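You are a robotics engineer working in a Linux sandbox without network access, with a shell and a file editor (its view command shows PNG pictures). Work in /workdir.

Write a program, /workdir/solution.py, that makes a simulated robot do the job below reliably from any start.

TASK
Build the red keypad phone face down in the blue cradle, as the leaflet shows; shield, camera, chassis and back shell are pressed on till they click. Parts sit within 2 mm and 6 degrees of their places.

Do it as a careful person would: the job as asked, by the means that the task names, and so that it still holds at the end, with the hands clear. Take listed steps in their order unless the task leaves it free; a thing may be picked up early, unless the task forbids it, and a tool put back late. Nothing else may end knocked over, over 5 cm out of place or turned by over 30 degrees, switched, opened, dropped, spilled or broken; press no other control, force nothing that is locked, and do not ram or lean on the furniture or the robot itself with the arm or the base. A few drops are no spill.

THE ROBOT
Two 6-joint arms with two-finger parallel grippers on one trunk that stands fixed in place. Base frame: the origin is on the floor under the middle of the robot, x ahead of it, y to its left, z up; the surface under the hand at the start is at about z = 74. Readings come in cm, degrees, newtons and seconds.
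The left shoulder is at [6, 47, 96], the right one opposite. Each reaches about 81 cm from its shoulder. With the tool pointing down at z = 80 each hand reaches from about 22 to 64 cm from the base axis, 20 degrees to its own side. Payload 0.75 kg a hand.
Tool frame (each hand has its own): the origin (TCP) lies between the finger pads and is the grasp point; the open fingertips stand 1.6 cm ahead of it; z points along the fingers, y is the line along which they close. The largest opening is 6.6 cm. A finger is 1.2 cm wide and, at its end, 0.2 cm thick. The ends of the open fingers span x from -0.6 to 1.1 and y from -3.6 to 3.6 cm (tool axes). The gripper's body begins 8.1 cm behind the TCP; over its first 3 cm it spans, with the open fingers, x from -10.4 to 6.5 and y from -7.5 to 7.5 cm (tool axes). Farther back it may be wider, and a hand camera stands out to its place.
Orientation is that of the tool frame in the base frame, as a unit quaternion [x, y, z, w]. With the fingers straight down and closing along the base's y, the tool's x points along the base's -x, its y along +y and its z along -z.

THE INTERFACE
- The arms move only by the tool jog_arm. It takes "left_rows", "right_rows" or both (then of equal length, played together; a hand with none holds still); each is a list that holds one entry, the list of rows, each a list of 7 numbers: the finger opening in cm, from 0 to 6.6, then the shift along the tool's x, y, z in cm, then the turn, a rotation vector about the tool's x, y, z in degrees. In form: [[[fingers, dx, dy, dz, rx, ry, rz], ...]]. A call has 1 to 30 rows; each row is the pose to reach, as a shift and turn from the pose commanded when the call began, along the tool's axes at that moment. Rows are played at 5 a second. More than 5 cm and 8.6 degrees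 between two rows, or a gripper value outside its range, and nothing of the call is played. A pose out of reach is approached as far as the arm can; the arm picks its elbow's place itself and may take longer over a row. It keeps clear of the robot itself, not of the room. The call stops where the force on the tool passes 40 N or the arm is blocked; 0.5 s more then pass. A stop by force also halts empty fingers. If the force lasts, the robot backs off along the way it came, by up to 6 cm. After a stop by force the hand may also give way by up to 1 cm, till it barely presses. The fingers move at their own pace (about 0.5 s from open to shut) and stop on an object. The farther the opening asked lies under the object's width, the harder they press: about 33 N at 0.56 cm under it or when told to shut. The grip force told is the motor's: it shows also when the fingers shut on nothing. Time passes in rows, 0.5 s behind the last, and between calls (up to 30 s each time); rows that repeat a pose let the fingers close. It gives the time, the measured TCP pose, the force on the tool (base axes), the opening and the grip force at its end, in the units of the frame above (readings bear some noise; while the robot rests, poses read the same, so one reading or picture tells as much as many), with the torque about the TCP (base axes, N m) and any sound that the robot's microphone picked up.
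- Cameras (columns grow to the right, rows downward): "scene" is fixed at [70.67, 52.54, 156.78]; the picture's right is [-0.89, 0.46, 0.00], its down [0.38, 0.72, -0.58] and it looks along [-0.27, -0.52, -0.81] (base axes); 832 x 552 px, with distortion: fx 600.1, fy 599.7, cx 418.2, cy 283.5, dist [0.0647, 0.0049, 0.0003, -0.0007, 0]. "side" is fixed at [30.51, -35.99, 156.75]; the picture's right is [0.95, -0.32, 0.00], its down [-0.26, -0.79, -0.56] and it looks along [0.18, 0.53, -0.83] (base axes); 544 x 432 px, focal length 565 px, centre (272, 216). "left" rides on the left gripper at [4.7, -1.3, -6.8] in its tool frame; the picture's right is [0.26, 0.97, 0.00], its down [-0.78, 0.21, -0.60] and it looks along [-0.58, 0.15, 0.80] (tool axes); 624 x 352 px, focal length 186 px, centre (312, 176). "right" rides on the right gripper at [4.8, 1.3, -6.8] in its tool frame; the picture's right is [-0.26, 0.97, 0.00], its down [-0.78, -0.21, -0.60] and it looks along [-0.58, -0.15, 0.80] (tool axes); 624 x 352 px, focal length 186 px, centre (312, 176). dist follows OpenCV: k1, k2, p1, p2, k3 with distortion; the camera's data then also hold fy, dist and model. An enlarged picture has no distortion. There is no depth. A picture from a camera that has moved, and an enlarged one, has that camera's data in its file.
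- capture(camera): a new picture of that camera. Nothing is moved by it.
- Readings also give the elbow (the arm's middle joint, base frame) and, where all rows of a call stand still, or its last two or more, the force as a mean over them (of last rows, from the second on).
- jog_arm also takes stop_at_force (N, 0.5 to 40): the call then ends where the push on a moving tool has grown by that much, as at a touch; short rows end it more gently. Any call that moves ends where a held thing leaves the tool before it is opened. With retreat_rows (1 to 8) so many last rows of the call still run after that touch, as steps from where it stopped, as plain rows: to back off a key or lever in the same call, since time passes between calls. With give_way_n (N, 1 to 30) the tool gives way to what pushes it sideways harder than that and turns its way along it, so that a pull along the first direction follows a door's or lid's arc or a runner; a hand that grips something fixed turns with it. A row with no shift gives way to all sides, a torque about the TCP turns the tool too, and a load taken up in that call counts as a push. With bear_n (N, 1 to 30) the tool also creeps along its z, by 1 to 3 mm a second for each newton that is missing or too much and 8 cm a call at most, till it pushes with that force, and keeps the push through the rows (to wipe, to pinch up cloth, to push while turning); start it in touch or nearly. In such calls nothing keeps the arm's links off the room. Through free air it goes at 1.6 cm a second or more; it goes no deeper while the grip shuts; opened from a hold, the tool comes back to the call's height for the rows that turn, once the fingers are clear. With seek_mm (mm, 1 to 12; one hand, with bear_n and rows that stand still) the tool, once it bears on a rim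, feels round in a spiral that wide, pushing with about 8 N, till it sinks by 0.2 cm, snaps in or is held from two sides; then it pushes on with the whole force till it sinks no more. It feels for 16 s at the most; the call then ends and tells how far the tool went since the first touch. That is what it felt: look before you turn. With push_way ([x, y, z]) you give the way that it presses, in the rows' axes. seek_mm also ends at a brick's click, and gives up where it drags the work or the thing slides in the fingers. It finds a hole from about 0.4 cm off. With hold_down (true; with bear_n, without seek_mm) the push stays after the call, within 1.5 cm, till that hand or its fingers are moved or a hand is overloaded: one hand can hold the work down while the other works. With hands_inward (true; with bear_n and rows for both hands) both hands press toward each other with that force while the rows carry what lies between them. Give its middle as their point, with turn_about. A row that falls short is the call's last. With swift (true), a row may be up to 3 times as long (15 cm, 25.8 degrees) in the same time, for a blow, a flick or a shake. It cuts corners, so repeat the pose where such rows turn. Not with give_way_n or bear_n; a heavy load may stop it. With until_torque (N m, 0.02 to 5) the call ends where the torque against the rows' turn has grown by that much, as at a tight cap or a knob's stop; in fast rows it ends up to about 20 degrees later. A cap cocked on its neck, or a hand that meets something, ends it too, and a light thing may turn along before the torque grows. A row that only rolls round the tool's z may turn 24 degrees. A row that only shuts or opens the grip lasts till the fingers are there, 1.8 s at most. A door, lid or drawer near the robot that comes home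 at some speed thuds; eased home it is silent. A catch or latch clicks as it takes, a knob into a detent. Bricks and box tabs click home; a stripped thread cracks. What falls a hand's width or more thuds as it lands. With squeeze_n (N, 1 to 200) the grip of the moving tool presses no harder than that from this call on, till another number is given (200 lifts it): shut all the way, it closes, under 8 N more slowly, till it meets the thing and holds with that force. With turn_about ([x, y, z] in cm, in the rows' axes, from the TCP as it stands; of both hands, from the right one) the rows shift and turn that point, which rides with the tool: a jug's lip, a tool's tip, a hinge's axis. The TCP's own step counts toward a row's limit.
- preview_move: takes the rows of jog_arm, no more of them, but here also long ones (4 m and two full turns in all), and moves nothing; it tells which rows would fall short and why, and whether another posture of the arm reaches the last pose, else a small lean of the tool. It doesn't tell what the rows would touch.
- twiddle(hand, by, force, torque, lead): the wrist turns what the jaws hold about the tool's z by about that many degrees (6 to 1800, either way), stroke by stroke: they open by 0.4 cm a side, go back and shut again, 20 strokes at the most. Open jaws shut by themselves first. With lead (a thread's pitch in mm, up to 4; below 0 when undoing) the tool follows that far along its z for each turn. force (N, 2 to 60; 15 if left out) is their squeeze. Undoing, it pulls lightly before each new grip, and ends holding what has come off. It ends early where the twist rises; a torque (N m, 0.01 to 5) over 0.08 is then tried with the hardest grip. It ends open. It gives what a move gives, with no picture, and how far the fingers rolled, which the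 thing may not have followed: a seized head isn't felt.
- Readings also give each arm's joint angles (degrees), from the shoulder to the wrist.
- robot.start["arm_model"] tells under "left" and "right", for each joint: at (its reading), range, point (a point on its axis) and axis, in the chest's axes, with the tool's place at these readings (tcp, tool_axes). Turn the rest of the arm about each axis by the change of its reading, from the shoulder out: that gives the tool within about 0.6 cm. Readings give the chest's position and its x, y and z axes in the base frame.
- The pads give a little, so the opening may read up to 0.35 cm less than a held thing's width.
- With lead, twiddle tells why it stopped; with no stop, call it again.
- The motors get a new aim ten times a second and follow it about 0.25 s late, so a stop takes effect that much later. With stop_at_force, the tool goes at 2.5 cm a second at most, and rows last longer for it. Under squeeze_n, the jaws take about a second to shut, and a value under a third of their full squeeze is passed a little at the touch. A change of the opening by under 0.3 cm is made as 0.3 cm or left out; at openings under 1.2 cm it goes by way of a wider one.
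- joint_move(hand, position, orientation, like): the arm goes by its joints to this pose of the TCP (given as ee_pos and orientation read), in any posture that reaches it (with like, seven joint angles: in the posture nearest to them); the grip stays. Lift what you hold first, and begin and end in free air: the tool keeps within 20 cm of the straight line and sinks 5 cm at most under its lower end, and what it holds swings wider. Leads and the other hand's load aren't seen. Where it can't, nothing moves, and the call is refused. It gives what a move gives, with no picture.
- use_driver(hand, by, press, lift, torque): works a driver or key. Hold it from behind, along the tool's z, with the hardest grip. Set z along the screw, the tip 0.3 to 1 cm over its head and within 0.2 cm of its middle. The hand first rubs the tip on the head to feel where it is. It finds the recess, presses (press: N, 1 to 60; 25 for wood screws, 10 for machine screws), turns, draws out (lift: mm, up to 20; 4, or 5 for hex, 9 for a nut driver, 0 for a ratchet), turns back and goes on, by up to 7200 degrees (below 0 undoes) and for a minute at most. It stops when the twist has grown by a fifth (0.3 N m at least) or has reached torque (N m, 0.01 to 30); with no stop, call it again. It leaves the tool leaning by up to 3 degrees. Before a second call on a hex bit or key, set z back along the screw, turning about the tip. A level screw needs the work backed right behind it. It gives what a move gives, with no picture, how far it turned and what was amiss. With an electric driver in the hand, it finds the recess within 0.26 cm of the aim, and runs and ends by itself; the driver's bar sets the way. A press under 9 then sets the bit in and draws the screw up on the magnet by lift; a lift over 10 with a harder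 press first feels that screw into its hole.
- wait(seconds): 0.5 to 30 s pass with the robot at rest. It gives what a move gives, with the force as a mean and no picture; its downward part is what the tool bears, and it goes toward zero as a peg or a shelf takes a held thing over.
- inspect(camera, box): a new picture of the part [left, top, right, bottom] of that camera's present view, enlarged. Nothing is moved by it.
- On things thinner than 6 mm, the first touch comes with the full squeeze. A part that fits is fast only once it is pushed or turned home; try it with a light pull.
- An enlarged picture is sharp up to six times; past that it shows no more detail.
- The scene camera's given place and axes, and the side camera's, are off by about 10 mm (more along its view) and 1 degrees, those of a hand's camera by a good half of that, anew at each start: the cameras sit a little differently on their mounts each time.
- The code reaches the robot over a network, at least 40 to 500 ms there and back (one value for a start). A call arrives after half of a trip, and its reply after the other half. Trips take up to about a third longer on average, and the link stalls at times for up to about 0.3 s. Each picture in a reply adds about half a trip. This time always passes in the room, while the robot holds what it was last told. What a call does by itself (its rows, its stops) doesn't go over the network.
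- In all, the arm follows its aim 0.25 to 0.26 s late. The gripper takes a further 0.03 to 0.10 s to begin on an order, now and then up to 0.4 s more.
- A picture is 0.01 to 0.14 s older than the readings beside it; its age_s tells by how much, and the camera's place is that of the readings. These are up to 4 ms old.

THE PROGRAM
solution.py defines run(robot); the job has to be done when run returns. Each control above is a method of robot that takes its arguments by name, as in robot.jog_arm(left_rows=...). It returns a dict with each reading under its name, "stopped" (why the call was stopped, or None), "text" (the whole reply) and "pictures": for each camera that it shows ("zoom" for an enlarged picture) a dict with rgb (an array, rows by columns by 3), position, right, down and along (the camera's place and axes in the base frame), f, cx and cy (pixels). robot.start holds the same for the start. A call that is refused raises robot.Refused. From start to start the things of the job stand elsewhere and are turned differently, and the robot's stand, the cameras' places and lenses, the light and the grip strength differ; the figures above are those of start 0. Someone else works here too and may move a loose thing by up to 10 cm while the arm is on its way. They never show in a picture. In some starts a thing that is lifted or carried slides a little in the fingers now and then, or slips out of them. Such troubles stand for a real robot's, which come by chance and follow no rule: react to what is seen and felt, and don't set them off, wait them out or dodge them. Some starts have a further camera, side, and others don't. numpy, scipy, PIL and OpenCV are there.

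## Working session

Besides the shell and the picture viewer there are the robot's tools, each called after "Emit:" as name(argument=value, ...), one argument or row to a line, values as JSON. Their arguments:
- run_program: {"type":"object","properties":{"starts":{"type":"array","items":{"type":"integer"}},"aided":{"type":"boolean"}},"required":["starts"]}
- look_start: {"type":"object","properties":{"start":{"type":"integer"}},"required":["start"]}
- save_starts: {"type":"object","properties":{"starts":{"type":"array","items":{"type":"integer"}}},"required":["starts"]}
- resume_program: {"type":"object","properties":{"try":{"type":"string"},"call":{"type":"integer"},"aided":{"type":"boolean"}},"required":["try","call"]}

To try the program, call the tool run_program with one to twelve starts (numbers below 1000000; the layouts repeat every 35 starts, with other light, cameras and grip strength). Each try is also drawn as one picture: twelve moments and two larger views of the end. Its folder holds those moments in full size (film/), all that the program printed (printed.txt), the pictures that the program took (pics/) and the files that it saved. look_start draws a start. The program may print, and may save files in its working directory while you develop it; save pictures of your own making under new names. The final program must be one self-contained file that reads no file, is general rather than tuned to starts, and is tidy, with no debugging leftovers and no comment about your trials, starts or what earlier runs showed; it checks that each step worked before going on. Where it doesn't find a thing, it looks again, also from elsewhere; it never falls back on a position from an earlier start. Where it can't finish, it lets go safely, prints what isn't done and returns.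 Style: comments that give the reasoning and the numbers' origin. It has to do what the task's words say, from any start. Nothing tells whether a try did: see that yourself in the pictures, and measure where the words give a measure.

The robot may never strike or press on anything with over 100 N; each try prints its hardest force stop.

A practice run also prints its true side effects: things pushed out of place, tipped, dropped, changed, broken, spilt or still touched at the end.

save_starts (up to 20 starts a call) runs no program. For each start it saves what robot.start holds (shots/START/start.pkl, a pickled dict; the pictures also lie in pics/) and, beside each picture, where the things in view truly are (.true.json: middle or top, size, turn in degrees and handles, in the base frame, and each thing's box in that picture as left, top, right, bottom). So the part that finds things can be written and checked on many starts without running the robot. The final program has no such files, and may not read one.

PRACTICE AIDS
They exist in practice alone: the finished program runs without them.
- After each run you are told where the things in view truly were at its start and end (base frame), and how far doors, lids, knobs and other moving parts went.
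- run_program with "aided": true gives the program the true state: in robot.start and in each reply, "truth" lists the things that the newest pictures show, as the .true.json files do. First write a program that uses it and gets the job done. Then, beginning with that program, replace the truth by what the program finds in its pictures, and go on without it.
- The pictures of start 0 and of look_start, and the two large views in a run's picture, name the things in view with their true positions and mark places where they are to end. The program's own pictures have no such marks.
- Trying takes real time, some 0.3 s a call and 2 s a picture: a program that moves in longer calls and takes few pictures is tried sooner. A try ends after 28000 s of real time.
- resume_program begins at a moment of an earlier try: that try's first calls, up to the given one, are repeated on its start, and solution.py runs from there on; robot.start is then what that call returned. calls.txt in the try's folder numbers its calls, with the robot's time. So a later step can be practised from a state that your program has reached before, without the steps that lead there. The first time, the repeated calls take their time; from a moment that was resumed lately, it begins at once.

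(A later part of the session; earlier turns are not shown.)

```bash
cd /workdir && cat src/f_scene.py src/e_space.py
```

```text
from e_space import *

# ---------------------------------------------------------------- the scene


def misfit(seen, expected, slack):
    """How badly seen tones fit the expected ones, up to 4 (a different thing). Shade can darken anything."""
    off = seen - expected
    bright = off[..., 0] / np.where(off[..., 0] < 0, slack + 0.15, 0.7 * slack)
    return np.minimum(0.5 * bright ** 2 + 0.5 * (off[..., 1] ** 2 + off[..., 2] ** 2) / 0.13 ** 2, 4)


def weigh(offsets, matches, expected, deviation):
    """Blend the candidates of each edge near its expected offset: the offset, and how sure it is."""
    weights = matches * np.exp(-0.5 * ((offsets - expected[:, None]) / np.reshape(deviation, (-1, 1))) ** 2)
    total = weights.sum(1)
    return (weights * offsets).sum(1) / np.maximum(total, 1e-9), total / (total + 0.15)


def track(views, T, doubt, reaches):
    """Fit a pose that carries the camera to the edges of things that stay put, seeking them within fewer pixels each
    round. views(T) lists the Edges to be expected. Gives the share of them found, the pose and its covariance."""
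    start, prior = T, np.linalg.inv(doubt)
    for reach in reaches:
        batches = [(-edges.leverage(T[:3, 3]), *edges.search(reach), edges.weight) for edges in views(T)]
        slopes, offsets, matches, trust = map(np.concatenate, zip(*batches))
        # Where several edges compete, a point would only hold the fit back.
        clear = trust * (matches[:, 0] / (matches.sum(1) + 1e-9)) ** 2
        step = np.zeros(6)
        for width in np.geomspace(0.7 * reach, max(0.9, reach / 5), 8):
            targets, sure = weigh(offsets, matches, slopes @ step, width)
            weighted = slopes.T * (sure * clear / (3 * width ** 2))
            covariance = np.linalg.inv(prior + weighted @ slopes)
            step = covariance @ (weighted @ targets - prior @ difference(T, start))
        T = nudged(T, step)
    return np.sum(sure * trust) / (trust.sum() + 20), T, covariance


def on_bench(points):
    return (points[..., 0] > -24) & (points[..., 0] < 15.5) & (np.abs(points[..., 1]) < 31.5)


class Backdrop:
    """What a picture should show of the known things, set against what it does show."""

    STEP = 4

    def __init__(self, picture, camera, things):
        self.picture, self.camera = picture, camera
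        shape = picture.size[::-1] // self.STEP
        rays = picture.rays(lattice(*map(np.arange, shape))[:, ::-1] * self.STEP + (self.STEP - 1) / 2)
        hits = Hits(things, camera, rays)
        downward = np.maximum(-rays @ camera[2, :3], 1e-3)
        depth = np.minimum(hits.depth, camera[2, 3] / downward)
        self.points, self.expected = carry(camera, rays * depth[:, None]), hits.tones
        # The fingers are bulkier than their model toward their roots.
        fingers = (hits.paint == PAINT_NAMES.index("finger")).reshape(shape).astype(np.uint8)
        roots = cv2.dilate(fingers * (depth.reshape(shape) < 5), np.ones((11, 11), np.uint8))
        self.open = (fingers | roots).ravel() == 0
        self.usable = self.open & on_bench(self.points)
        coarse = tones(cv2.resize(picture.soft, shape[::-1], interpolation=cv2.INTER_AREA)).reshape(-1, 3)
        # Exposure and colour cast: the common offset of all tones.
        cast = np.median((coarse - hits.tones)[self.usable], 0) if self.usable.any() else 0
        self.seen = tones(picture.soft) - np.float32(cast)
        expected, slack, self.depth, self.valid, self.on_part = (
            np.repeat(np.repeat(layer.reshape(*shape, *layer.shape[1:]), self.STEP, 0), self.STEP, 1).astype(np.float32)
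            for layer in (hits.tones, PAINT_SLACK[hits.paint], np.where(self.open, depth, 0), self.usable, hits.thing > 0))
        # The model's edges may lie a few pixels off, so the best of the nearby tones counts.
        moves = [(0, 0), (0, 3), (0, -3), (3, 0), (-3, 0)]
        self.strange = np.min([misfit(self.seen, np.roll(expected, m, (0, 1)), np.roll(slack, m, (0, 1))) for m in moves], 0)
        # Parts bear print and small fittings that their models leave out, so a mismatch on them says less.
        self.layers = np.dstack([self.seen, self.strange * (1 - 0.45 * self.on_part)])

    def _lookup(self, image, pixels):
        pixels = pixels.astype(np.float32)
        return cv2.remap(image, pixels[..., 0], pixels[..., 1], cv2.INTER_LINEAR)

    def spots(self, part):
        """Places where something of the part's colours and size lies that the model doesn't explain, best first."""
        shares = np.bincount(part.paints, part.areas * (1 + 2 * (part.normals[:, 2] > 0.9)))
        paints = np.flatnonzero(shares > 0.05 * shares.sum())
        fits = np.min([misfit(self.seen, PAINT_TONES[k], PAINT_SLACK[k]) for k in paints], 0)
        gain = np.maximum(self.strange - fits, 0) * self.valid * (1 - 0.7 * self.on_part)
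        across = np.sqrt(part.size[0] * part.size[1]) * self.picture.f / np.percentile(self.depth[self.valid > 0], 30)
        response = cv2.GaussianBlur(gain, (0, 0), 0.35 * across) - cv2.GaussianBlur(gain, (0, 0), 0.9 * across)
        peaks = (response == cv2.dilate(response, np.ones((int(across) + 1,) * 2, np.uint8))) & (response > 0.1) & (self.valid > 0)
        rows, columns = np.nonzero(peaks)
        points = carry(self.camera, self.picture.rays(np.c_[columns, rows]) * self.depth[rows, columns, None])
        return points[np.argsort(-response[rows, columns] / (1 + length(points - part.centre()) / 25))]

    def support(self, part, poses):
        """For poses of a part: how much better the picture is explained with it there, per area of the part."""
        views = inverse(self.camera) @ poses
        points = carry(views, part.points)
        normals = part.normals @ np.swapaxes(views[..., :3, :3], -1, -2)
        pixels = self.picture.pixels(points)
        found = self._lookup(self.layers, pixels)
        shown = self._lookup(self.depth, pixels) > points[..., 2] - 0.4
        expected = shaded(np.broadcast_to(part.paints, shown.shape), poses[..., 2, :3] @ part.normals.T)
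        gain = found[..., 3] - misfit(found[..., :3], expected, PAINT_SLACK[part.paints])
        # The share of the picture that each point stands for, scaled to the distance of the first pose.
        areas = part.areas * np.maximum(-np.sum(normals * points, -1), 0) * points[0, :, 2].mean() ** 2 / np.maximum(points[..., 2], 5) ** 3
        return np.sum(gain * areas * shown, -1) / (part.size[0] * part.size[1])

    def resting(self, part, spot, relief):
        """The likeliest ways for the part to lie near a spot, as (support, pose, whether it lies flat on a face)."""
        def judge(poses, flat):
            poses, margin, ledge = relief.rest(part, poses, 0.03 if flat else 0.1)
            # A part stays only where its middle is over the points that it touches, and leans only on a ledge.
            unlikely = 2 * np.clip(-0.1 - margin, 0, 0.5) + 0.7 * ((ledge < 0.1) & (not flat))
            return self.support(part, np.vstack([anchor[None], poses]))[1:] - unlikely, poses

        reach, centred = 0.12 * part.size[0] + 0.08, shift(*-part.middle)
        middle = spot + unit(self.camera[:3, 3] - spot) * part.size[2]
        anchor, count = pose(place=middle) @ centred, 400
        leaning = spin(0, DICE.uniform(10, 70, 2 * count) * min(1, 3 / part.size[0])) @ spin(2, DICE.uniform(0, 360, 2 * count))
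        kinds = [(np.eye(4), True, 0), (spin(0, 180), True, 0.25), (leaning, False, 0.15)]
        if part.size[0] < 3:
            kinds.append((spin(0, 90) @ spin(2, 90 * DICE.integers(4, size=count)), True, 0.15))
        found = []
        for attitude, flat, oddness in kinds:
            draws = max(count, np.size(attitude) // 16)
            seeds = pose(place=middle + DICE.normal(0, reach, (draws, 3))) @ spin(2, DICE.uniform(0, 360, draws)) @ attitude @ centred
            values, seeds = judge(seeds, flat)
            for _ in range(2):
                seed = seeds[values.argmax()]
                doubt = spread(reach / 2, reach / 2, 0, [0 if flat else min(10, 25 / part.size[0])] * 2, 10)
                about = carry(seed, part.middle)
                step, value = climb(lambda steps: judge(nudged(seed, steps, about), flat)[0], np.zeros(6), doubt, 6, 120)
                found.append((value - oddness, judge(nudged(seed, step[None], about), flat)[1][0], flat))
                values[length(difference(seeds, seed)[:, 3:]) < 60] = -9
        return sorted(found, key=lambda entry: -entry[0])


class Scene:
    """Where the parts are, kept up to date from the hand cameras."""

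    # Between two looks a part near the hand may have been nudged; this also lets the nearest view outweigh older ones.
    DRIFT = spread(0.03, 0.03, 0.005, 0.1, 0.1, 0.4)
    LYING = spread(0.1, 0.1, 0.015, 0.3, 0.3, 3)
    LOOSE = spread(0.1, 0.1, 0.1, 5, 5, 5)

    def __init__(self):
        self.bench, self.parts = kit()
        self.shares = {}

    def things(self, *but):
        return [self.bench] + [part for part in self.parts if part.known and part.grip is None and part not in but]

    def snapshot(self):
        return self.shares, [(part.pose, part.grip, part.spread) for part in self.parts]

    def restore(self, snapshot):
        self.shares = snapshot[0]
        for part, state in zip(self.parts, snapshot[1]):
            part.pose, part.grip, part.spread = state

    def backdrop(self, arm, picture, tool, *but):
        riders = [thing for thing in arm.riders(tool) if thing not in but]
        return Backdrop(picture, tool @ arm.mount, self.things(*but) + riders)

    def align(self, arm, picture, doubt, tries):
        """The tool's rough pose and its covariance, from the best of fits that start within the doubt about it."""
        things, reach = self.things(), np.sqrt(np.diag(doubt)[:3].max()) * picture.f / 8

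        def views(tool):
            return [Edges(picture, tool @ arm.mount, things + arm.riders(tool), range(len(things)))]

        starts = DICE.multivariate_normal(np.zeros(6), 0.6 * doubt, tries) * (np.arange(tries) > 0)[:, None]
        reaches = [pixels for pixels in (30, 22, 15, 10, 6, 3) if pixels < 4 * reach + 7]
        _, tool, covariance = max((track(views, start, doubt, reaches) for start in nudged(arm.tool, starts)), key=lambda fit: fit[0])
        return tool, 4 * covariance

    def fit(self, arm, pictures, tool, doubt):
        """Fit the tool's pose and the parts' poses to the edges in pictures from one place; the first is a whole view.
        Notes for each thing in view what share of its edges was found, and returns the tool's pose."""
        things = self.things() + arm.riders(tool)
        used = [k for k, thing in enumerate(things) if thing not in arm.fingers]
        free = [thing for thing in things if isinstance(thing, Part)]
        column = {thing: slice(7 * k + 6, 7 * k + 12) for k, thing in enumerate(free)}
        covariance = np.zeros((7 * len(free) + 6,) * 2)
        covariance[:6, :6] = doubt
        for part in free:
            near = length(part.centre() - tool[:3, 3]) < 6 + part.size[0] / 2
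            covariance[column[part], column[part]] = part.spread + self.DRIFT * (1 if near else 0.05)
            # Blur and shade change a part's seeming size by some 0.2 mm, which must not be taken for distance.
            covariance[column[part].stop, column[part].stop] = (0.025 / part.size[:2].mean()) ** 2
        prior, gone = np.linalg.inv(covariance), np.zeros(len(covariance))
        # The arm creeps a little between the pictures.
        creeps = [inverse(arm.tool) @ arm.tool_at(picture.joints) for picture in pictures]
        for count in (1, len(pictures), len(pictures)):
            batches = []
            for picture, creep in zip(pictures[:count], creeps):
                arm.riders(tool @ creep)
                edges = Edges(picture, tool @ creep @ arm.mount, things, used)
                slopes = np.zeros((len(edges.thing), len(prior)))
                slopes[:, :6] = -edges.leverage(tool[:3, 3])
                for part in free:
                    own = edges.thing == things.index(part)
                    slopes[own, column[part]] = edges.leverage(part.pose[:3, 3])[own]
                    slopes[own, column[part].stop] = np.sum(edges.gain[own] * (edges.world[own] - part.centre()), 1)
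                    slopes[own, :6] *= part is not arm.held
                deviation = np.clip(np.sqrt(np.sum(slopes @ covariance * slopes, 1)), 1.2, 9)
                offsets, matches = edges.search(int(2.5 * deviation.max(initial=1)))
                batches.append((slopes, offsets, matches, deviation, edges.weight, edges.thing))
            slopes, offsets, matches, deviation, trust, owner = map(np.concatenate, zip(*batches))
            step = np.zeros(len(prior))
            for narrowing in np.linspace(1, 0, 6):
                width = deviation ** narrowing
                targets, sure = weigh(offsets, matches, slopes @ step, width)
                # Neighbouring points share their errors, so each counts as a third.
                weighted = slopes.T * (sure * trust / (3 * width ** 2))
                covariance = np.linalg.inv(prior + weighted @ slopes)
                step = covariance @ (weighted @ targets - prior @ gone)
            gone += step
            gone[12::7] = 0
            arm.riders(tool)
            for part in free:
                part.pose = nudged(part.pose, step[column[part]])
            if arm.held:
                arm.held.grip = inverse(tool) @ arm.held.pose
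            tool = nudged(tool, step[:6])
            posterior, covariance = covariance, 4 * covariance
        arm.riders(tool)
        for part in free:
            part.spread = posterior[column[part], column[part]]
        totals, hits = (np.bincount(owner, weights, len(things)) for weights in (trust, trust * sure))
        self.shares = {thing: hit / total for thing, hit, total in zip(things, hits, totals) if total > 8}
        self.agreement = hits.sum() / (totals.sum() + 10)
        return tool

    def look(self, arm, point=None, across=None):
        """Take the whole view and, if wanted, an enlargement at a point of the scene; update the arm and the parts."""
        pictures = [arm.picture()]
        if point is not None:
            pictures.append(arm.picture(carry(inverse(arm.tool), point), across))
        before, doubt = self.snapshot(), arm.tool_spread()
        for wider, tries in ((0, 1 + int(5 * np.sqrt(doubt[0, 0]))), (1, 20)):
            tool = self.fit(arm, pictures, *self.align(arm, pictures[0], doubt + wider * spread(np.ones(3), np.full(3, 2)), tries))
            if self.agreement > 0.55:
                arm.learn(tool)
                return pictures
            self.restore(before)
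        return None

    def refind(self, arm, part, pictures):
        """Search close by for a part that has settled, or slid in the fingers, farther than its edges can be followed.
        The result stands only if clearly more of the part's edges are found with it."""
        tool, before, share = arm.tool, self.snapshot(), self.shares.get(part, 0)
        backdrop, about = self.backdrop(arm, pictures[-1], tool, part), part.centre()
        doubt = np.r_[np.full(3, 0.2), np.full(3, min(12, 25 / part.size[0]))]
        if part is arm.held:
            about, doubt = carry(tool, TIP), np.array([0.25, 0.02, 0.25, 1, 12, 1])
        axes = np.kron(np.eye(2), tool[:3, :3] if part is arm.held else np.eye(3))

        def merit(steps):
            poses = np.vstack([part.pose[None], nudged(part.pose, steps @ axes.T, about)])
            return backdrop.support(part, poses)[1:] - 0.03 * length(steps / doubt) ** 2

        part.pose = nudged(part.pose, axes @ climb(merit, np.zeros(6), spread(doubt), 9)[0], about)
        if part is arm.held:
            part.grip = inverse(tool) @ part.pose
        part.spread = self.LOOSE / 2
        self.fit(arm, pictures, tool, arm.tool_spread())
        if self.shares.get(part, 0) < share + 0.08:
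            self.restore(before)

    def find(self, arm, part, whole):
        """Search a whole view for a part that is not where it was thought to be, and check each candidate closely."""
        before, part.known = part.pose, False
        relief = Relief(self.things(), -0.05)
        for spot in self.backdrop(arm, whole, arm.tool_at(whole.joints)).spots(part)[:3]:
            close = arm.picture(carry(inverse(arm.tool), spot), 2 + 1.3 * part.size[0])
            backdrop = self.backdrop(arm, close, arm.tool)
            value, found, flat = backdrop.resting(part, spot, relief)[0]
            if value > 0.8:
                part.pose, part.known = found, True
                for _ in range(2):
                    # Small marks tell the part's ends apart once its outline is placed; mostly it hasn't been turned round.
                    ways = part.pose @ spin(2, [0, 90, 180, 270])
                    ways = ways[np.argmax(backdrop.support(part, ways) + 0.05 * np.cos(np.radians(heading(inverse(before) @ ways))))]
                    part.pose, part.spread = part.twin(ways, before), self.LYING if flat else self.LOOSE
                    self.fit(arm, [whole, close], arm.tool, arm.tool_spread())
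                if self.shares.get(part, 0) > 0.5:
                    return True
                part.pose, part.known = before, False
        return False


def calibrate_mount(arm):
    """Find how the camera sits on the gripper, from pictures of the fingers at three openings."""
    shots = []
    for opening in (1.5, 4.0, OPEN):
        arm.grip(opening, 3)
        shots += [(arm.gap, picture) for picture in (arm.picture(), arm.picture(TIP, 2 + opening / 2))]
    stated, doubt = arm.read_mount, spread(np.full(3, 0.7), np.full(3, 0.5))

    def views(some):
        def edges(mount):
            for arm.gap, picture in some:
                yield Edges(picture, mount, arm.riders(np.eye(4)), [0, 1], 4)
        return edges

    # The camera is off most along its view, so the fit starts from several places on that line.
    rough = max((track(views(shots[::2]), stated @ shift(0, 0, along), doubt, (24, 10, 4)) for along in (0, -0.8, 0.8, -1.8, 1.8)),
                key=lambda fit: fit[0])[1]
    share, arm.mount, _ = track(views(shots), rough, doubt, (8, 3))
    return share
from a_geometry import *
from b_models import *
from c_vision import *
from d_arm import *

# ------------------------------------------------------- parts and free space


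class Part(Thing):
    """A part of the phone. seat is its place in the frame of its host; it looks the same every period degrees."""

    def __init__(self, build, host, seat, period=360, clicks=False, hollow=False, body=None):
        x, y = STANDS[build.__name__][:2]
        super().__init__(build.__name__, build(), shift(x, y, STAND))
        self.host, self.seat, self.period, self.clicks = host, shift(*seat), period, clicks
        self.body = body or self.solids[0]  # what the fingers may grip
        self.known, self.grip, self.spread = False, None, spread(np.ones(6))
        self._sample_faces()
        # Points that may touch a support. A hollow part rests on its rim alone.
        step = max(0.15, self.size[0] / 60)
        outline = cv2.convexHull(self.corners[:, :2].astype(np.float32))[:, 0]
        rim = np.vstack([np.linspace(a, b, int(length(b - a) / step) + 1, False) for a, b in zip(outline, np.roll(outline, 1, 0))])
        upper = self.body.corners[:, 2].max()
        sole = self.points[(self.normals[:, 2] < -0.9) & (not hollow)]
        crown = self.points[self.points[:, 2] > upper - 0.01]
        self.feet = np.vstack([np.c_[rim, np.full(len(rim), z)] for z in (0, upper)] + [sole[::2], crown[::4]])

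    def _sample_faces(self):
        """Evenly spread points on the outside, with paint and normal, found by rays from six sides."""
        self.step = np.sqrt(self.size[0] * self.size[1] / np.clip(25 * self.size[0] * self.size[1], 110, 300))
        found, alone = [], [Thing("", self.solids)]
        for axis in range(3):
            counts = [1 if k == axis else max(2, round(self.size[k] / self.step)) for k in range(3)]
            grid = lattice(*[(np.arange(n) + 0.5) / n - 0.5 for n in counts]) * self.size + self.middle
            area = np.prod(self.size) / self.size[axis] / len(grid)
            for side in SIDES:
                eye = self.middle + 1000 * side * np.eye(3)[axis]
                hits = Hits(alone, pose(place=eye), grid - eye)
                good = (hits.thing == 0) & (hits.normal[:, axis] * side > 0.7)
                points = eye + hits.depth[good, None] * (grid - eye)[good]
                found.append((points, hits.normal[good], hits.paint[good], area / np.abs(hits.normal[good, axis])))
        # Small marks would fall between the points, so each gets one of its own.
        marks = [solid for solid in self.solids if solid.flat and solid.radius < 0.6 and self.period == 360]
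        found += [([mark.middle], [UP], [PAINT_NAMES.index(mark.paint)], [0.02 * self.size[0] * self.size[1]]) for mark in marks]
        self.points, self.normals, self.paints, self.areas = map(np.concatenate, zip(*found))

    def twin(self, T, like):
        """Of the poses that look like T, the one turned least from another pose."""
        turned = heading(inverse(T) @ like)
        return T @ spin(2, np.round(turned / self.period) * self.period if self.period else turned)

    def goal(self):
        return self.host.pose @ self.seat

    def offers(self):
        """Poses, relative to the goal, in which the part may be offered to its place, and the cost of each. A round
        part may have any heading. A small one may go in with one edge first, which lets the hand lean farther."""
        if not self.period:
            return spin(2, np.arange(0, 360, 20)), np.zeros(18)
        slants = [np.eye(4)] + [spin(axis, degrees) for axis in (0, 1) for degrees in (-9, -5, 5, 9) if self.size[0] < 1.5]
        slants = np.array(slants)
        return shift(0, 0, -carry(slants, self.corners)[..., 2].min(1)) @ slants, (tilt(slants) / 4) ** 2


def kit():
    """The bench, and the parts in the order of the leaflet."""
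    cradle = Thing("bench", bench())
    front = Part(housing, cradle, (0, 0, 1.4), body=block(0, 0, 12.4, 5.4, 0, 0.35, "red", 0.7))
    # The board is only 1 mm thick: the fingertips must reach down past its edge.
    main = Part(board, front, (0, 0, 0.6), body=block(0, 0, 11.4, 4.7, -0.3, 0.09, "green"))
    inner = Part(chassis, front, (0, 0, 0.35), clicks=True, hollow=True)
    return cradle, [
        front, Part(display, front, (2.0, 0, 0.135)), Part(keypad, front, (-2.9, 0, 0)),
        Part(earpiece, front, (5.29, 0, 0.135), 180), Part(microphone, front, (-5.58, 0, 0.135), 180), main,
        Part(shield, main, (-2.8, 0, 0.09), 180, clicks=True, hollow=True), Part(camera, main, (4.81, 0, 0.09), 90, clicks=True),
        Part(buzzer, main, (-4.7, -1.3, 0.09), 0), inner, Part(loudspeaker, inner, (-4.3, 0, 0.92), 0),
        Part(lamp, inner, (4.7, 1.6, 0.92), 0), Part(battery, inner, (0.41, 0, 0.92)),
        Part(shell, inner, (0, 0, 0.92), clicks=True, hollow=True)]


class Relief:
    """The height of things over the table, on a grid. margin widens them (or narrows them, if negative)."""

    CELL, CORNER, SHAPE = 0.05, np.array([-25.0, -42.0]), (1000, 1680)
    # Room that is not ours: the neighbouring kits, one with a tall column, and the leaflet, which leans back.
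    KEEP_OUT = [block(2, 38.5, 24, 14, 0, 3, "table"), block(2, -38.5, 24, 14, 0, 5.5, "table"),
                block(10.5, -36.8, 5, 4, 0, 19, "table"), *[block(26 + k, 0, 20, 90, 0, 2 * k + 1, "table") for k in range(9)]]

    def __init__(self, things, margin=0.0):
        self.map = np.zeros(self.SHAPE, np.float32)
        bodies = [solid.corners for solid in self.KEEP_OUT]
        bodies += [carry(thing.pose, solid.corners) for thing in things for solid in thing.solids if not solid.flat]
        for corners in sorted(bodies, key=lambda corners: corners[:, 2].max()):
            outline = np.rint(16 * (corners[:, 1::-1] - self.CORNER[::-1]) / self.CELL).astype(np.int32)
            cv2.fillConvexPoly(self.map, cv2.convexHull(outline), float(corners[:, 2].max()), shift=4)
        square = np.ones((2 * round(abs(margin) / self.CELL) + 1,) * 2, np.uint8)
        self.map = (cv2.dilate if margin > 0 else cv2.erode)(self.map, square)

    def at(self, points):
        cells = np.clip(((points[..., :2] - self.CORNER) / self.CELL + 0.5).astype(int), 0, np.array(self.SHAPE) - 1)
        return self.map[cells[..., 0], cells[..., 1]]

    def depth(self, poses, points):
        """For each pose, how far its deepest point lies below the relief; negative if all are clear of it."""
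        flat = poses.reshape(-1, 4, 4)
        batches = (carry(flat[k:k + 500], points) for k in range(0, len(flat), 500))
        return np.concatenate([(self.at(p) - p[..., 2]).max(-1) for p in batches]).reshape(poses.shape[:-2])

    def rest(self, part, poses, slack):
        """The poses let down till the part touches, how far its middle then lies within the points of touch,
        and how much these differ in height."""
        feet = carry(poses, part.feet)
        ground = self.at(feet)
        sunk = ground - feet[..., 2]
        deepest = sunk.max(-1)
        ways = spin(2, np.arange(0, 360, 30))[:, :2, 0]
        reach = (feet[..., :2] - carry(poses, part.middle)[..., None, :2]).astype(np.float32) @ ways.T.astype(np.float32)
        clear = sunk < deepest[..., None] - slack
        reach[clear] = -9
        ledge = np.where(clear, -99, ground).max(-1) - np.where(clear, 99, ground).min(-1)
        return shift(0, 0, deepest) @ poses, reach.max(-2).min(-1), ledge


def finger_points(*gaps):
    """Points round both fingers, closer toward the tips, in the tool's frame."""
    low, high = finger()[0].corners.reshape(2, 4, 3)
    rings = []
    for back in (0, 0.15, 0.35, 0.6, 0.9, 1.3, 1.8, 2.4, 3.2, 4.1):
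        corners = high + (low - high) * back / (high[0, 2] - low[0, 2])
        rings += [np.linspace(a, b, int(length(b - a) / (0.13 + 0.3 * back)) + 1, False) for a, b in zip(corners, np.roll(corners, 1, 0))]
    return np.vstack([(np.vstack(rings) + [0, gap / 2, 0]) * [1, side, 1] for gap in gaps for side in SIDES])


# The rest of the hand: the fingers' roots and rail, the holder that stands out on one side, the camera on the other,
# and the wrist. The outer sizes are those of the robot's description.
BODY_POINTS = np.vstack([lattice([-2.7, 0, 2.7], np.linspace(-7.5, 7.5, 8), [-5.5, -8.1, -11.0]),
                         lattice([-10.4, -8.2, -6.0], [-2.6, 0, 2.6], [-8.1, -11.0, -13.0]),
                         lattice([4.3, 6.5], [-2.4, 0, 2.4], [-6.0, -8.1]), lattice([-4, 4], [-4, 4], [-14, -17, -20, -23])])
```

```bash
cd /workdir && cat src/g_plan.py src/c_vision.py
```

```text
from f_scene import *

# ---------------------------------------------------------------- planning
# Each choice gets a cost: about 1 for a mild drawback, infinite where it can't be done.

DOWN = spin(1, 180)  # the tool pointing down and closing along y
SPARE = 0.36  # the least opening beyond a part's width: the gripper makes no change under 0.3 cm
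TIP_CORNERS = np.array([[-0.19, 0, 1.6], [0.82, 0, 1.6]])


def above(T, height):
    return shift(0, 0, height) @ T


def leaning(way, pitch):
    """The tool with its closing line level, turned to a heading and with its tips swung that way."""
    return spin(2, way) @ spin(1, -np.asarray(pitch)) @ DOWN


def grip_width(part, grasps):
    return np.ptp(grasps[..., :3, 1] @ part.body.corners.T, axis=-1)


def grasps_for(part, at):
    """Tool poses in the part's frame that pinch it as it lies at a pose, and how poor each hold is."""
    pad = lattice(np.arange(-0.4, 1, 0.06), [0], np.arange(0.03, 0.6, 0.06))
    pad = pad[(pad[:, 0] > -0.19 - 0.36 * pad[:, 2]) & (pad[:, 0] < 0.82 + 0.2 * pad[:, 2])] * [1, 1, -1] + [0, 0, 1.6]
    grasps, costs = [], []
    for way in range(0, 360, 90 if part.period else 20):
        corners, up = carry(spin(2, -way), part.body.corners), (at @ spin(2, way))[2, :3]
        width = np.ptp(corners[:, 1])
        if width > OPEN - 0.8 or abs(up[1]) > 0.65:
            continue
        # The flat stretch of the side that a finger meets, and the part as seen along the closing line, with up up.
        side = corners[corners[:, 1] > width / 2 - 0.05]
        level = spin(1, np.degrees(np.arctan2(up[0], up[2])))
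        outline = carry(inverse(level), side)
        low, high = outline.min(0), outline.max(0)
        half = max((high[0] - low[0]) / 2 - 0.3, 0.12)
        bites = [bite for bite in (0.17, 0.22, 0.28, 0.35, 0.45, 0.6, 0.8) if bite < high[2] - low[2] + 0.05]
        pitch, bite, along = lattice(np.arange(-42, 43, 4), bites, np.linspace(-half, half, 2 * int(half / 0.9) + 3)).T
        tools = leaning(0, pitch)
        tools[:, 2, 3] = high[2] - bite - carry(tools, TIP_CORNERS)[..., 2].min(1)
        pads = carry(tools, pad)
        low_enough = pads[..., 2] < high[2]
        tools[:, 0, 3] = (low[0] + high[0]) / 2 + along - np.sum(pads[..., 0] * low_enough, 1) / low_enough.sum(1)
        tools = level @ tools
        pads = carry(tools, pad)[..., ::2]
        touch = np.all((pads > side.min(0)[::2]) & (pads < side.max(0)[::2]), -1)
        area = touch.sum(1) * 0.06 ** 2
        lever = np.sum(pads[..., 0] * touch, 1) / np.maximum(touch.sum(1), 1)
        aside = touch @ (pad[:, 0] - TIP[0]) / np.maximum(touch.sum(1), 1)
        cost = 1.5 * np.log(0.2 / np.clip(area, 1e-3, 0.2)) + (lever / min(4, part.size[0] / 1.5)) ** 2
        cost += (aside / 0.17) ** 2 + (up[1] / 0.3) ** 2
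        grasps.append((spin(2, way) @ tools)[area > 0.03])
        costs.append(cost[area > 0.03])
    return (np.concatenate(grasps), np.concatenate(costs)) if grasps else (np.zeros((0, 4, 4)), np.zeros(0))


def some_of(costs, count):
    """Indices of a varied choice among the possible ones, cheap ones more often."""
    order = np.argsort(costs + 1.5 * DICE.gumbel(size=len(costs)))[:count]
    return order[np.isfinite(costs[order])]


class Planner:
    """Weighs the ways to handle one part among the things that lie around it."""

    def __init__(self, scene, part):
        self.scene, self.part = scene, part
        things = scene.things(part)
        self.tight, self.roomy, self.wide = (Relief(things, margin) for margin in (0.05, 0.25, 1.2))

    def posture(self, arm, tools, least=1.2):
        """Cost of the arm's posture and of the camera's slant; the gripper's body must be clear."""
        room = np.minimum(arm.room(tools), arm.room(above(tools, 3)))
        slant = angle(tools[..., :3, :3] @ (TIP - arm.mount[:3, 3]), -UP)
        costs = np.where((room > least) & (tilt(tools) > 130), (np.maximum(10 - room, 0) / 6) ** 2
                         + (slant / 50) ** 2 + ((180 - tilt(tools)) / 60) ** 2, np.inf)
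        able = np.isfinite(costs)
        if able.any():
            clear = -self.wide.depth(tools[able], BODY_POINTS)
            costs[able] += np.where(clear > 0.3, (np.maximum(1.8 - clear, 0) / 1.2) ** 2, np.inf)
        return costs

    def overlap(self, relief, tools, widths, spare=SPARE):
        """How much too low the fingers are for closing or opening at these poses."""
        depths, widths = np.zeros(len(tools)), np.round(widths, 1)
        for width in np.unique(widths):
            depths[widths == width] = relief.depth(tools[widths == width], finger_points(width, width + spare))
        return depths

    def handling(self, arm, places, grasps, picking, least=1.2):
        """Cost of picking the part up at poses, or of putting it down there."""
        tools = places @ grasps
        costs = self.posture(arm, tools, least)
        able = np.isfinite(costs)
        tools, widths = tools[able], np.broadcast_to(grip_width(self.part, grasps), able.shape)[able]
        low = self.overlap(self.tight, tools, widths)
        if picking:
            cramped = self.overlap(self.roomy, tools, widths) > 0
            costs[able] += np.where(low < -0.03, cramped + (np.maximum(low + 0.1, 0) / 0.08) ** 2, np.inf)
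        else:
            # The fingers may stop on a pocket's wall, as long as the part is already well inside it.
            costs[able] += np.where(low < 0.13, (np.maximum(low + 0.03, 0) / 0.09) ** 2, np.inf)
        return costs

    def seating(self, arm, grasps, least=1.2):
        """For each grasp: the cost of setting the part in its place, and the best way to offer it."""
        offers, costs = self.part.offers()
        costs = costs[:, None] + self.handling(arm, self.part.goal() @ offers[:, None], grasps, False, least)
        return costs.min(0), offers[costs.argmin(0)]

    def spots(self, count):
        """Free places on the mats and the empty stands where the part would lie flat and firmly."""
        part, tries = self.part, 1500
        places = shift(DICE.uniform(-9, 11, tries), DICE.uniform(7, 24, tries) * DICE.choice(SIDES, tries), 0)
        places = places @ spin(2, DICE.uniform(-180, 180, tries))
        bench = Relief([self.scene.bench])
        places, margin, _ = map(np.concatenate, zip(*(bench.rest(part, some, 0.03) for some in np.split(places, 10))))
        places = places[(margin > 0.2 * part.size[:2].min()) & (places[:, 2, 3] < STAND + 0.01)]
        places = places[(self.wide if part.size[0] < 3 else self.roomy).depth(places, part.points) < 0.01]
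        return places[:count]

    def turnings(self, grasps):
        """For each grasp: the attitude in which the part is best let go, and the quarter turns that it will then
        still lack to be upright. From 23 degrees askew a small part falls flat by itself."""
        pitches = np.arange(-42, 43, 2)[:, None]
        attitudes = leaning(0, pitches) @ inverse(grasps)
        up = attitudes[..., 2, :3]
        askew = np.degrees(np.arccos(np.clip(np.abs(up).max(-1), 0, 1)))
        lacking = np.where(np.abs(up).argmax(-1) == 2, 1 - np.sign(up[..., 2]), 1)
        costs = 8 * lacking + (askew / 14 * max(1, self.part.size[0] / 3)) ** 2 + 20 * (askew > 23) + (np.minimum(pitches + 34, 0) / 14) ** 2
        best = costs.argmin(0), np.arange(len(grasps))
        attitudes = pose(attitudes[best][:, :3, :3])
        attitudes = spin(2, -heading(attitudes)) @ attitudes
        middles, lowest = carry(attitudes, self.part.middle), carry(attitudes, self.part.corners)[..., 2].min(1)
        return shift(-middles[:, 0], -middles[:, 1], -lowest) @ attitudes, lacking[best], costs[best]

    def detour(self, arms, choices):
        """The best way to lay the part down for a fresh hold, for a part that is askew or out of one arm's reach.
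        choices holds (arm, grasps, costs); the answer is (cost, arm, grasp, place)."""
        grasps, holds = grasps_for(self.part, np.eye(4))
        finishes = []
        for arm in arms:
            few = some_of(holds, 6000 // len(self.part.offers()[0]))
            costs = holds[few] + self.seating(arm, grasps[few])[0]
            chosen = some_of(costs, 60)
            finishes.append((arm, grasps[few][chosen], costs[chosen]))
        best = (np.inf, None, None, None)
        for attempt in range(8):
            spots = self.spots(70)[:, None]
            onward = np.min([np.min(costs + self.handling(arm, spots, last, True), 1, initial=np.inf)
                             for arm, last, costs in finishes], 0)
            for arm, first, costs in choices:
                attitudes, lacking, turning = self.turnings(first)
                chosen = some_of(costs + turning, 50)
                places, first = spots @ attitudes[chosen], first[chosen]
                # A part that stays on its side is next taken with the hand leaning the other way.
                mirrored = nudged(places @ first, np.r_[0, 0, 0, 0, 0, 180], places[..., :3, 3])
                again = np.min([self.posture(other, mirrored) for other in arms], 0) if lacking[chosen].any() else 0
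                totals = (costs + turning)[chosen] + self.handling(arm, places, first, False)
                totals = totals + np.where(lacking[chosen] > 0, again, np.minimum(onward[:, None], 40))
                if totals.size and totals.min() < best[0]:
                    at = np.unravel_index(totals.argmin(), totals.shape)
                    best = (totals[at], arm, first[at[1]], places[at])
            if attempt and best[0] < 30:
                break
        return best

    def first_hold(self, arms, shunned, bearable):
        """The arm and the grasp with which to pick the part up. shunned holds tool poses that have failed;
        a direct way to the part's place is taken if its cost is bearable."""
        part = self.part
        grasps, holds = grasps_for(part, part.pose)
        for tool in shunned:
            off = difference(part.pose @ grasps, tool)
            holds = holds + 3 * np.exp(-length(off[:, :3]) - length(off[:, 3:]) / 20)
        choices, best = [], (np.inf, None, None)
        for arm in arms:
            costs = holds + self.handling(arm, part.pose, grasps, True)
            chosen = some_of(costs, 6000 // len(part.offers()[0]))
            if len(chosen):
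                choices.append((arm, grasps[chosen], costs[chosen]))
                totals = costs[chosen] + self.seating(arm, grasps[chosen])[0]
                best = min(best, (totals.min(), arm, grasps[chosen][totals.argmin()]), key=lambda entry: entry[0])
        if best[0] > bearable and choices:
            best = min(best, self.detour(arms, choices)[:3], key=lambda entry: entry[0])
        if not np.isfinite(best[0]):
            raise Trouble(f"no hand can take hold of the {part.name} where it lies")
        return best[1:]

    def push(self, arms, point):
        """The arm and the tool pose for pressing on a point with the lowest edge of the shut fingertips."""
        way, pitch = lattice(np.arange(0, 360, 10), np.arange(-40, 41, 4)).T
        edges = TIP_CORNERS.mean(0) + np.clip(pitch / 8, -1, 1)[:, None] * np.diff(TIP_CORNERS, axis=0) / 2
        tools = pose(place=point) @ leaning(way, pitch) @ pose(place=-edges)
        cramped = self.roomy.depth(tools, finger_points(0)) > -0.1
        costs = np.array([self.posture(arm, tools) + (pitch / 20) ** 2 + 5 * cramped for arm in arms])
        which, best = np.unravel_index(costs.argmin(), costs.shape)
        if not np.isfinite(costs[which, best]):
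            raise Trouble(f"no hand can press on the {self.part.name}")
        return arms[which], tools[best], edges[best]

    def viewpoint(self, arm, point, distance, whim):
        """A tool pose from which a point shows clear of the fingers, nearly from above; and its cost."""
        aim = carry(arm.mount, distance * unit([0, -0.35, 1]))
        tools = pose(place=point) @ leaning(*lattice(np.arange(0, 360, 15), np.arange(-40, 41, 10)).T) @ pose(place=-aim)
        slant = angle(tools[:, :3, :3] @ (aim - arm.mount[:3, 3]), -UP)
        clear = self.wide.depth(tools, np.vstack([BODY_POINTS, finger_points(OPEN)[::5]])) < -3
        costs = ((slant - 18) / 15) ** 2 + length(arm.joints_for(tools) - arm.joints) / 100 + whim * DICE.random(len(tools))
        costs = np.where(clear & (arm.room(tools) > 5), costs, np.inf)
        return costs.min(), tools[costs.argmin()]
from a_geometry import *
from b_models import *

# ------------------------------------------------------------------ vision


def tones(rgb):
    """Log colours as (brightness, two tints). Exposure and colour cast only add a constant to them,
    and shade changes mainly the first; the tints, which are steadier, count 2.5 times."""
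    mix = np.array([[1 / 3, 1 / 3, 1 / 3], [1.25, 0, -1.25], [-0.72, 1.44, -0.72]], np.float32)
    return np.log(np.asarray(rgb, np.float32) + 12) @ mix.T


PAINT_NAMES = list(PAINTS)
PAINT_TONES = tones([PAINTS[name][0] for name in PAINT_NAMES])
PAINT_SLACK = np.array([PAINTS[name][1] for name in PAINT_NAMES])


def shaded(paints, upward):
    """Expected tones of painted faces: the light comes from above, so walls look about 0.65 as bright."""
    expected = PAINT_TONES[paints]
    expected[..., 0] += 0.42 * (np.clip(upward, -0.5, 1) - 1)
    return expected


class Picture:
    def __init__(self, shot):
        self.rgb = shot["rgb"]
        self.f, self.centre = shot["f"], np.array([shot["cx"], shot["cy"]]) - 0.5
        self.size = np.array(self.rgb.shape[1::-1])
        axes = Rotation.from_matrix(np.c_[shot["right"], shot["down"], shot["along"]]).as_matrix()
        self.read_pose = pose(axes, shot["position"])
        self.soft = cv2.GaussianBlur(self.rgb.astype(np.float32), (0, 0), 0.7)

    def pixels(self, points):
        """Where points, given in the camera's frame, show."""
        return self.centre + self.f * points[..., :2] / np.maximum(points[..., 2:], 1e-3)

    def rays(self, pixels):
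        return np.c_[(pixels - self.centre) / self.f, np.ones(len(pixels))]

    def inside(self, pixels, border=0):
        return np.all((pixels >= border) & (pixels <= self.size - 1 - border), -1)

    def colours(self, pixels):
        pixels = pixels.astype(np.float32)
        if not pixels.size:
            return np.zeros(pixels.shape[:-1] + (3,), np.float32)
        return cv2.remap(self.soft, pixels[..., 0], pixels[..., 1], cv2.INTER_LINEAR, borderMode=cv2.BORDER_REPLICATE)


class Hits:
    """What rays from the camera meet first: depth, thing, solid, paint and the face's normal."""

    def __init__(self, things, camera, rays):
        n = len(rays)
        self.depth, self.normal = np.full(n, np.inf), np.tile(UP, (n, 1))
        self.thing, self.solid = np.full(n, -1), np.full(n, -1)
        self.paint = np.full(n, PAINT_NAMES.index("table"))
        directions = unit(rays)
        for k, thing in enumerate(things):
            view = inverse(thing.pose) @ camera
            eye, R = view[:3, 3], view[:3, :3]
            middles = (thing.middles - eye) @ R
            # A ray can only hit a solid whose bounding sphere it meets.
            near = (directions @ middles.T) ** 2 >= np.sum(middles ** 2, 1) - thing.radii ** 2
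            for j in np.flatnonzero(near.any(0)):
                solid, which = thing.solids[j], np.flatnonzero(near[:, j])
                depth, face = solid.pierce(eye, rays[which] @ R.T)
                first = depth < self.depth[which]
                which = which[first]
                self.depth[which], self.thing[which], self.solid[which] = depth[first], k, j
                self.paint[which] = PAINT_NAMES.index(solid.paint)
                self.normal[which] = solid.normals[face[first]] @ thing.pose[:3, :3].T
        self.tones = shaded(self.paint, self.normal[:, 2])


class Edges:
    """Points on the edges that a picture should show, each with the colour step expected across it."""

    def __init__(self, picture, camera, things, used, spacing=6.0, most=500):
        self.picture = picture
        found = [self._spread(things[k], k, camera, spacing, most) for k in used]
        self.thing, self.edge, self.solid, self.along, self.point, self.way = map(np.concatenate, zip(*found))
        self.project(camera, things)
        n = len(self.thing)
        sides = np.vstack([self.pixel + side * self.across for side in (-1.3, 1.3, -3.0, 3.0)])
        hits = Hits(things, camera, picture.rays(sides))
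        depth, tone = hits.depth.reshape(4, n), hits.tones.reshape(4, n, 3)
        own = ((hits.thing.reshape(4, n) == self.thing) & (hits.solid.reshape(4, n) == self.solid))[:2]
        margin = 0.05 + 6 * self.seen[:, 2] / picture.f
        in_view = own.any(0) & (depth[:2].min(0) > self.seen[:, 2] - margin)
        self.step = tone[1] - tone[0]
        self.slack = PAINT_SLACK[hits.paint].reshape(4, n)[:2].max(0)
        # Next to another edge the step is smeared: there it counts less.
        crowded = length(tone[2] - tone[0]) + length(tone[3] - tone[1])
        trust = np.array([things[k].solids[j].trust for k, j in zip(self.thing, self.solid)])
        self.weight = trust * np.clip(length(self.step), 0, 1) * np.where(crowded > 0.5 * length(self.step), 0.3, 1)
        self.keep(in_view & (length(self.step) > 0.2) & (trust > 0))

    def _spread(self, thing, k, camera, spacing, most):
        picture, view = self.picture, inverse(camera) @ thing.pose
        ends = carry(view, thing.ends)
        facing = np.einsum("efi,ei->ef", thing.edge_normals @ view[:3, :3].T, ends[:, 0]) < 0
        shown = np.where(thing.smooth, facing[:, 0] != facing[:, 1], facing.any(1))
        # Cut each edge to the picture's four borders.
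        lo, hi = (4 - picture.centre) / picture.f, (picture.size - 5 - picture.centre) / picture.f
        inward = ends @ np.array([[1, 0, -lo[0]], [-1, 0, hi[0]], [0, 1, -lo[1]], [0, -1, hi[1]]]).T
        a, b = inward[:, 0], inward[:, 1]
        cut = a / np.where(a == b, 1e-9, a - b)
        first, last = np.where(a < 0, cut, 0).max(1), np.where(b < 0, cut, 1).min(1)
        shown &= (first < last) & ~((a < 0) & (b < 0)).any(1)
        span = ends[:, 1] - ends[:, 0]
        pixels = length(picture.pixels(ends[:, 0] + last[:, None] * span)
                        - picture.pixels(ends[:, 0] + first[:, None] * span)) * shown
        total = np.cumsum(pixels)
        # Small things get closer points, so that their short edges have some.
        spacing = max(min(spacing, max(total[-1] / 120, 2.0)), total[-1] / most)
        marks = np.arange(spacing / 2, total[-1], spacing)
        edge = np.searchsorted(total, marks)
        along = last[edge] - (last - first)[edge] * (total[edge] - marks) / pixels[edge]
        way = thing.ends[edge, 1] - thing.ends[edge, 0]
        return np.full(len(edge), k), edge, thing.edge_solid[edge], along, \
            thing.ends[edge, 0] + along[:, None] * way, unit(way)

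    def keep(self, which):
        for name, value in vars(self).items():
            if isinstance(value, np.ndarray):
                setattr(self, name, value[which])

    def project(self, camera, things):
        poses = np.array([thing.pose for thing in things])[self.thing]
        self.world = np.einsum("nij,nj->ni", poses[:, :3, :3], self.point) + poses[:, :3, 3]
        self.seen = carry(inverse(camera), self.world)
        self.pixel = self.picture.pixels(self.seen)
        way = np.einsum("nij,nj->ni", poses[:, :3, :3], self.way) @ camera[:3, :3]
        tangent = unit(self.picture.pixels(self.seen + 0.01 * way) - self.pixel)
        self.across = np.c_[tangent[:, 1], -tangent[:, 0]]
        # Pixels that the edge moves across itself for 1 cm of the point's motion along each scene axis.
        depth = self.seen[:, 2:]
        gain = np.c_[self.across, -np.sum(self.across * self.seen[:, :2], 1, keepdims=True) / depth]
        self.gain = (gain * self.picture.f / depth) @ camera[:3, :3].T

    def leverage(self, about):
        """Pixels across for a nudge (cm and degrees) of the points about a place."""
        return np.c_[self.gain, np.cross(self.world - about, self.gain) * np.pi / 180]

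    def likeness(self, step):
        """1 where a colour step is the expected one, 0 where it is absent or another one."""
        expected = np.broadcast_to(self.step[:, None], step.shape).copy()
        slack = self.slack[:, None]
        expected[..., 0] = np.clip(step[..., 0], expected[..., 0] - slack, expected[..., 0] + slack)
        power = np.maximum(np.sum(expected ** 2, -1), 0.04)
        share = np.sum(step * expected, -1) / power
        aside = np.sum((step - share[..., None] * expected) ** 2, -1) / power
        return np.clip(1.8 * share, 0, 1) * np.clip(2.6 - share, 0.15, 1) * np.exp(-3 * aside)

    def search(self, reach):
        """Candidates for each edge within reach pixels: their offsets and how well they match."""
        offsets = np.arange(-reach - 2, reach + 3)
        line = self.pixel[:, None] + offsets[:, None] * self.across[:, None]
        tangent = np.c_[-self.across[:, 1], self.across[:, 0]][:, None]
        colour = sum(self.picture.colours(line + t * tangent) for t in (-1.2, 0, 1.2)) / 3
        tone = tones(colour)
        match = self.likeness(tone[:, 4:] - tone[:, :-4])
        slope = length(colour[:, 2:] - colour[:, :-2])
        before, here, after = slope[:, :-2], slope[:, 1:-1], slope[:, 2:]
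        peak = (here >= before) & (here > after) & self.picture.inside(line[:, 2:-2], 2)
        fine = np.clip((after - before) / (2 * np.maximum(2 * here - before - after, 1e-3)), -0.5, 0.5)
        match = match * peak * np.clip(here / 8, 0, 1)
        best = np.argsort(-match, 1)[:, :4]
        return np.take_along_axis(offsets[2:-2] + fine, best, 1), np.take_along_axis(match, best, 1)
```

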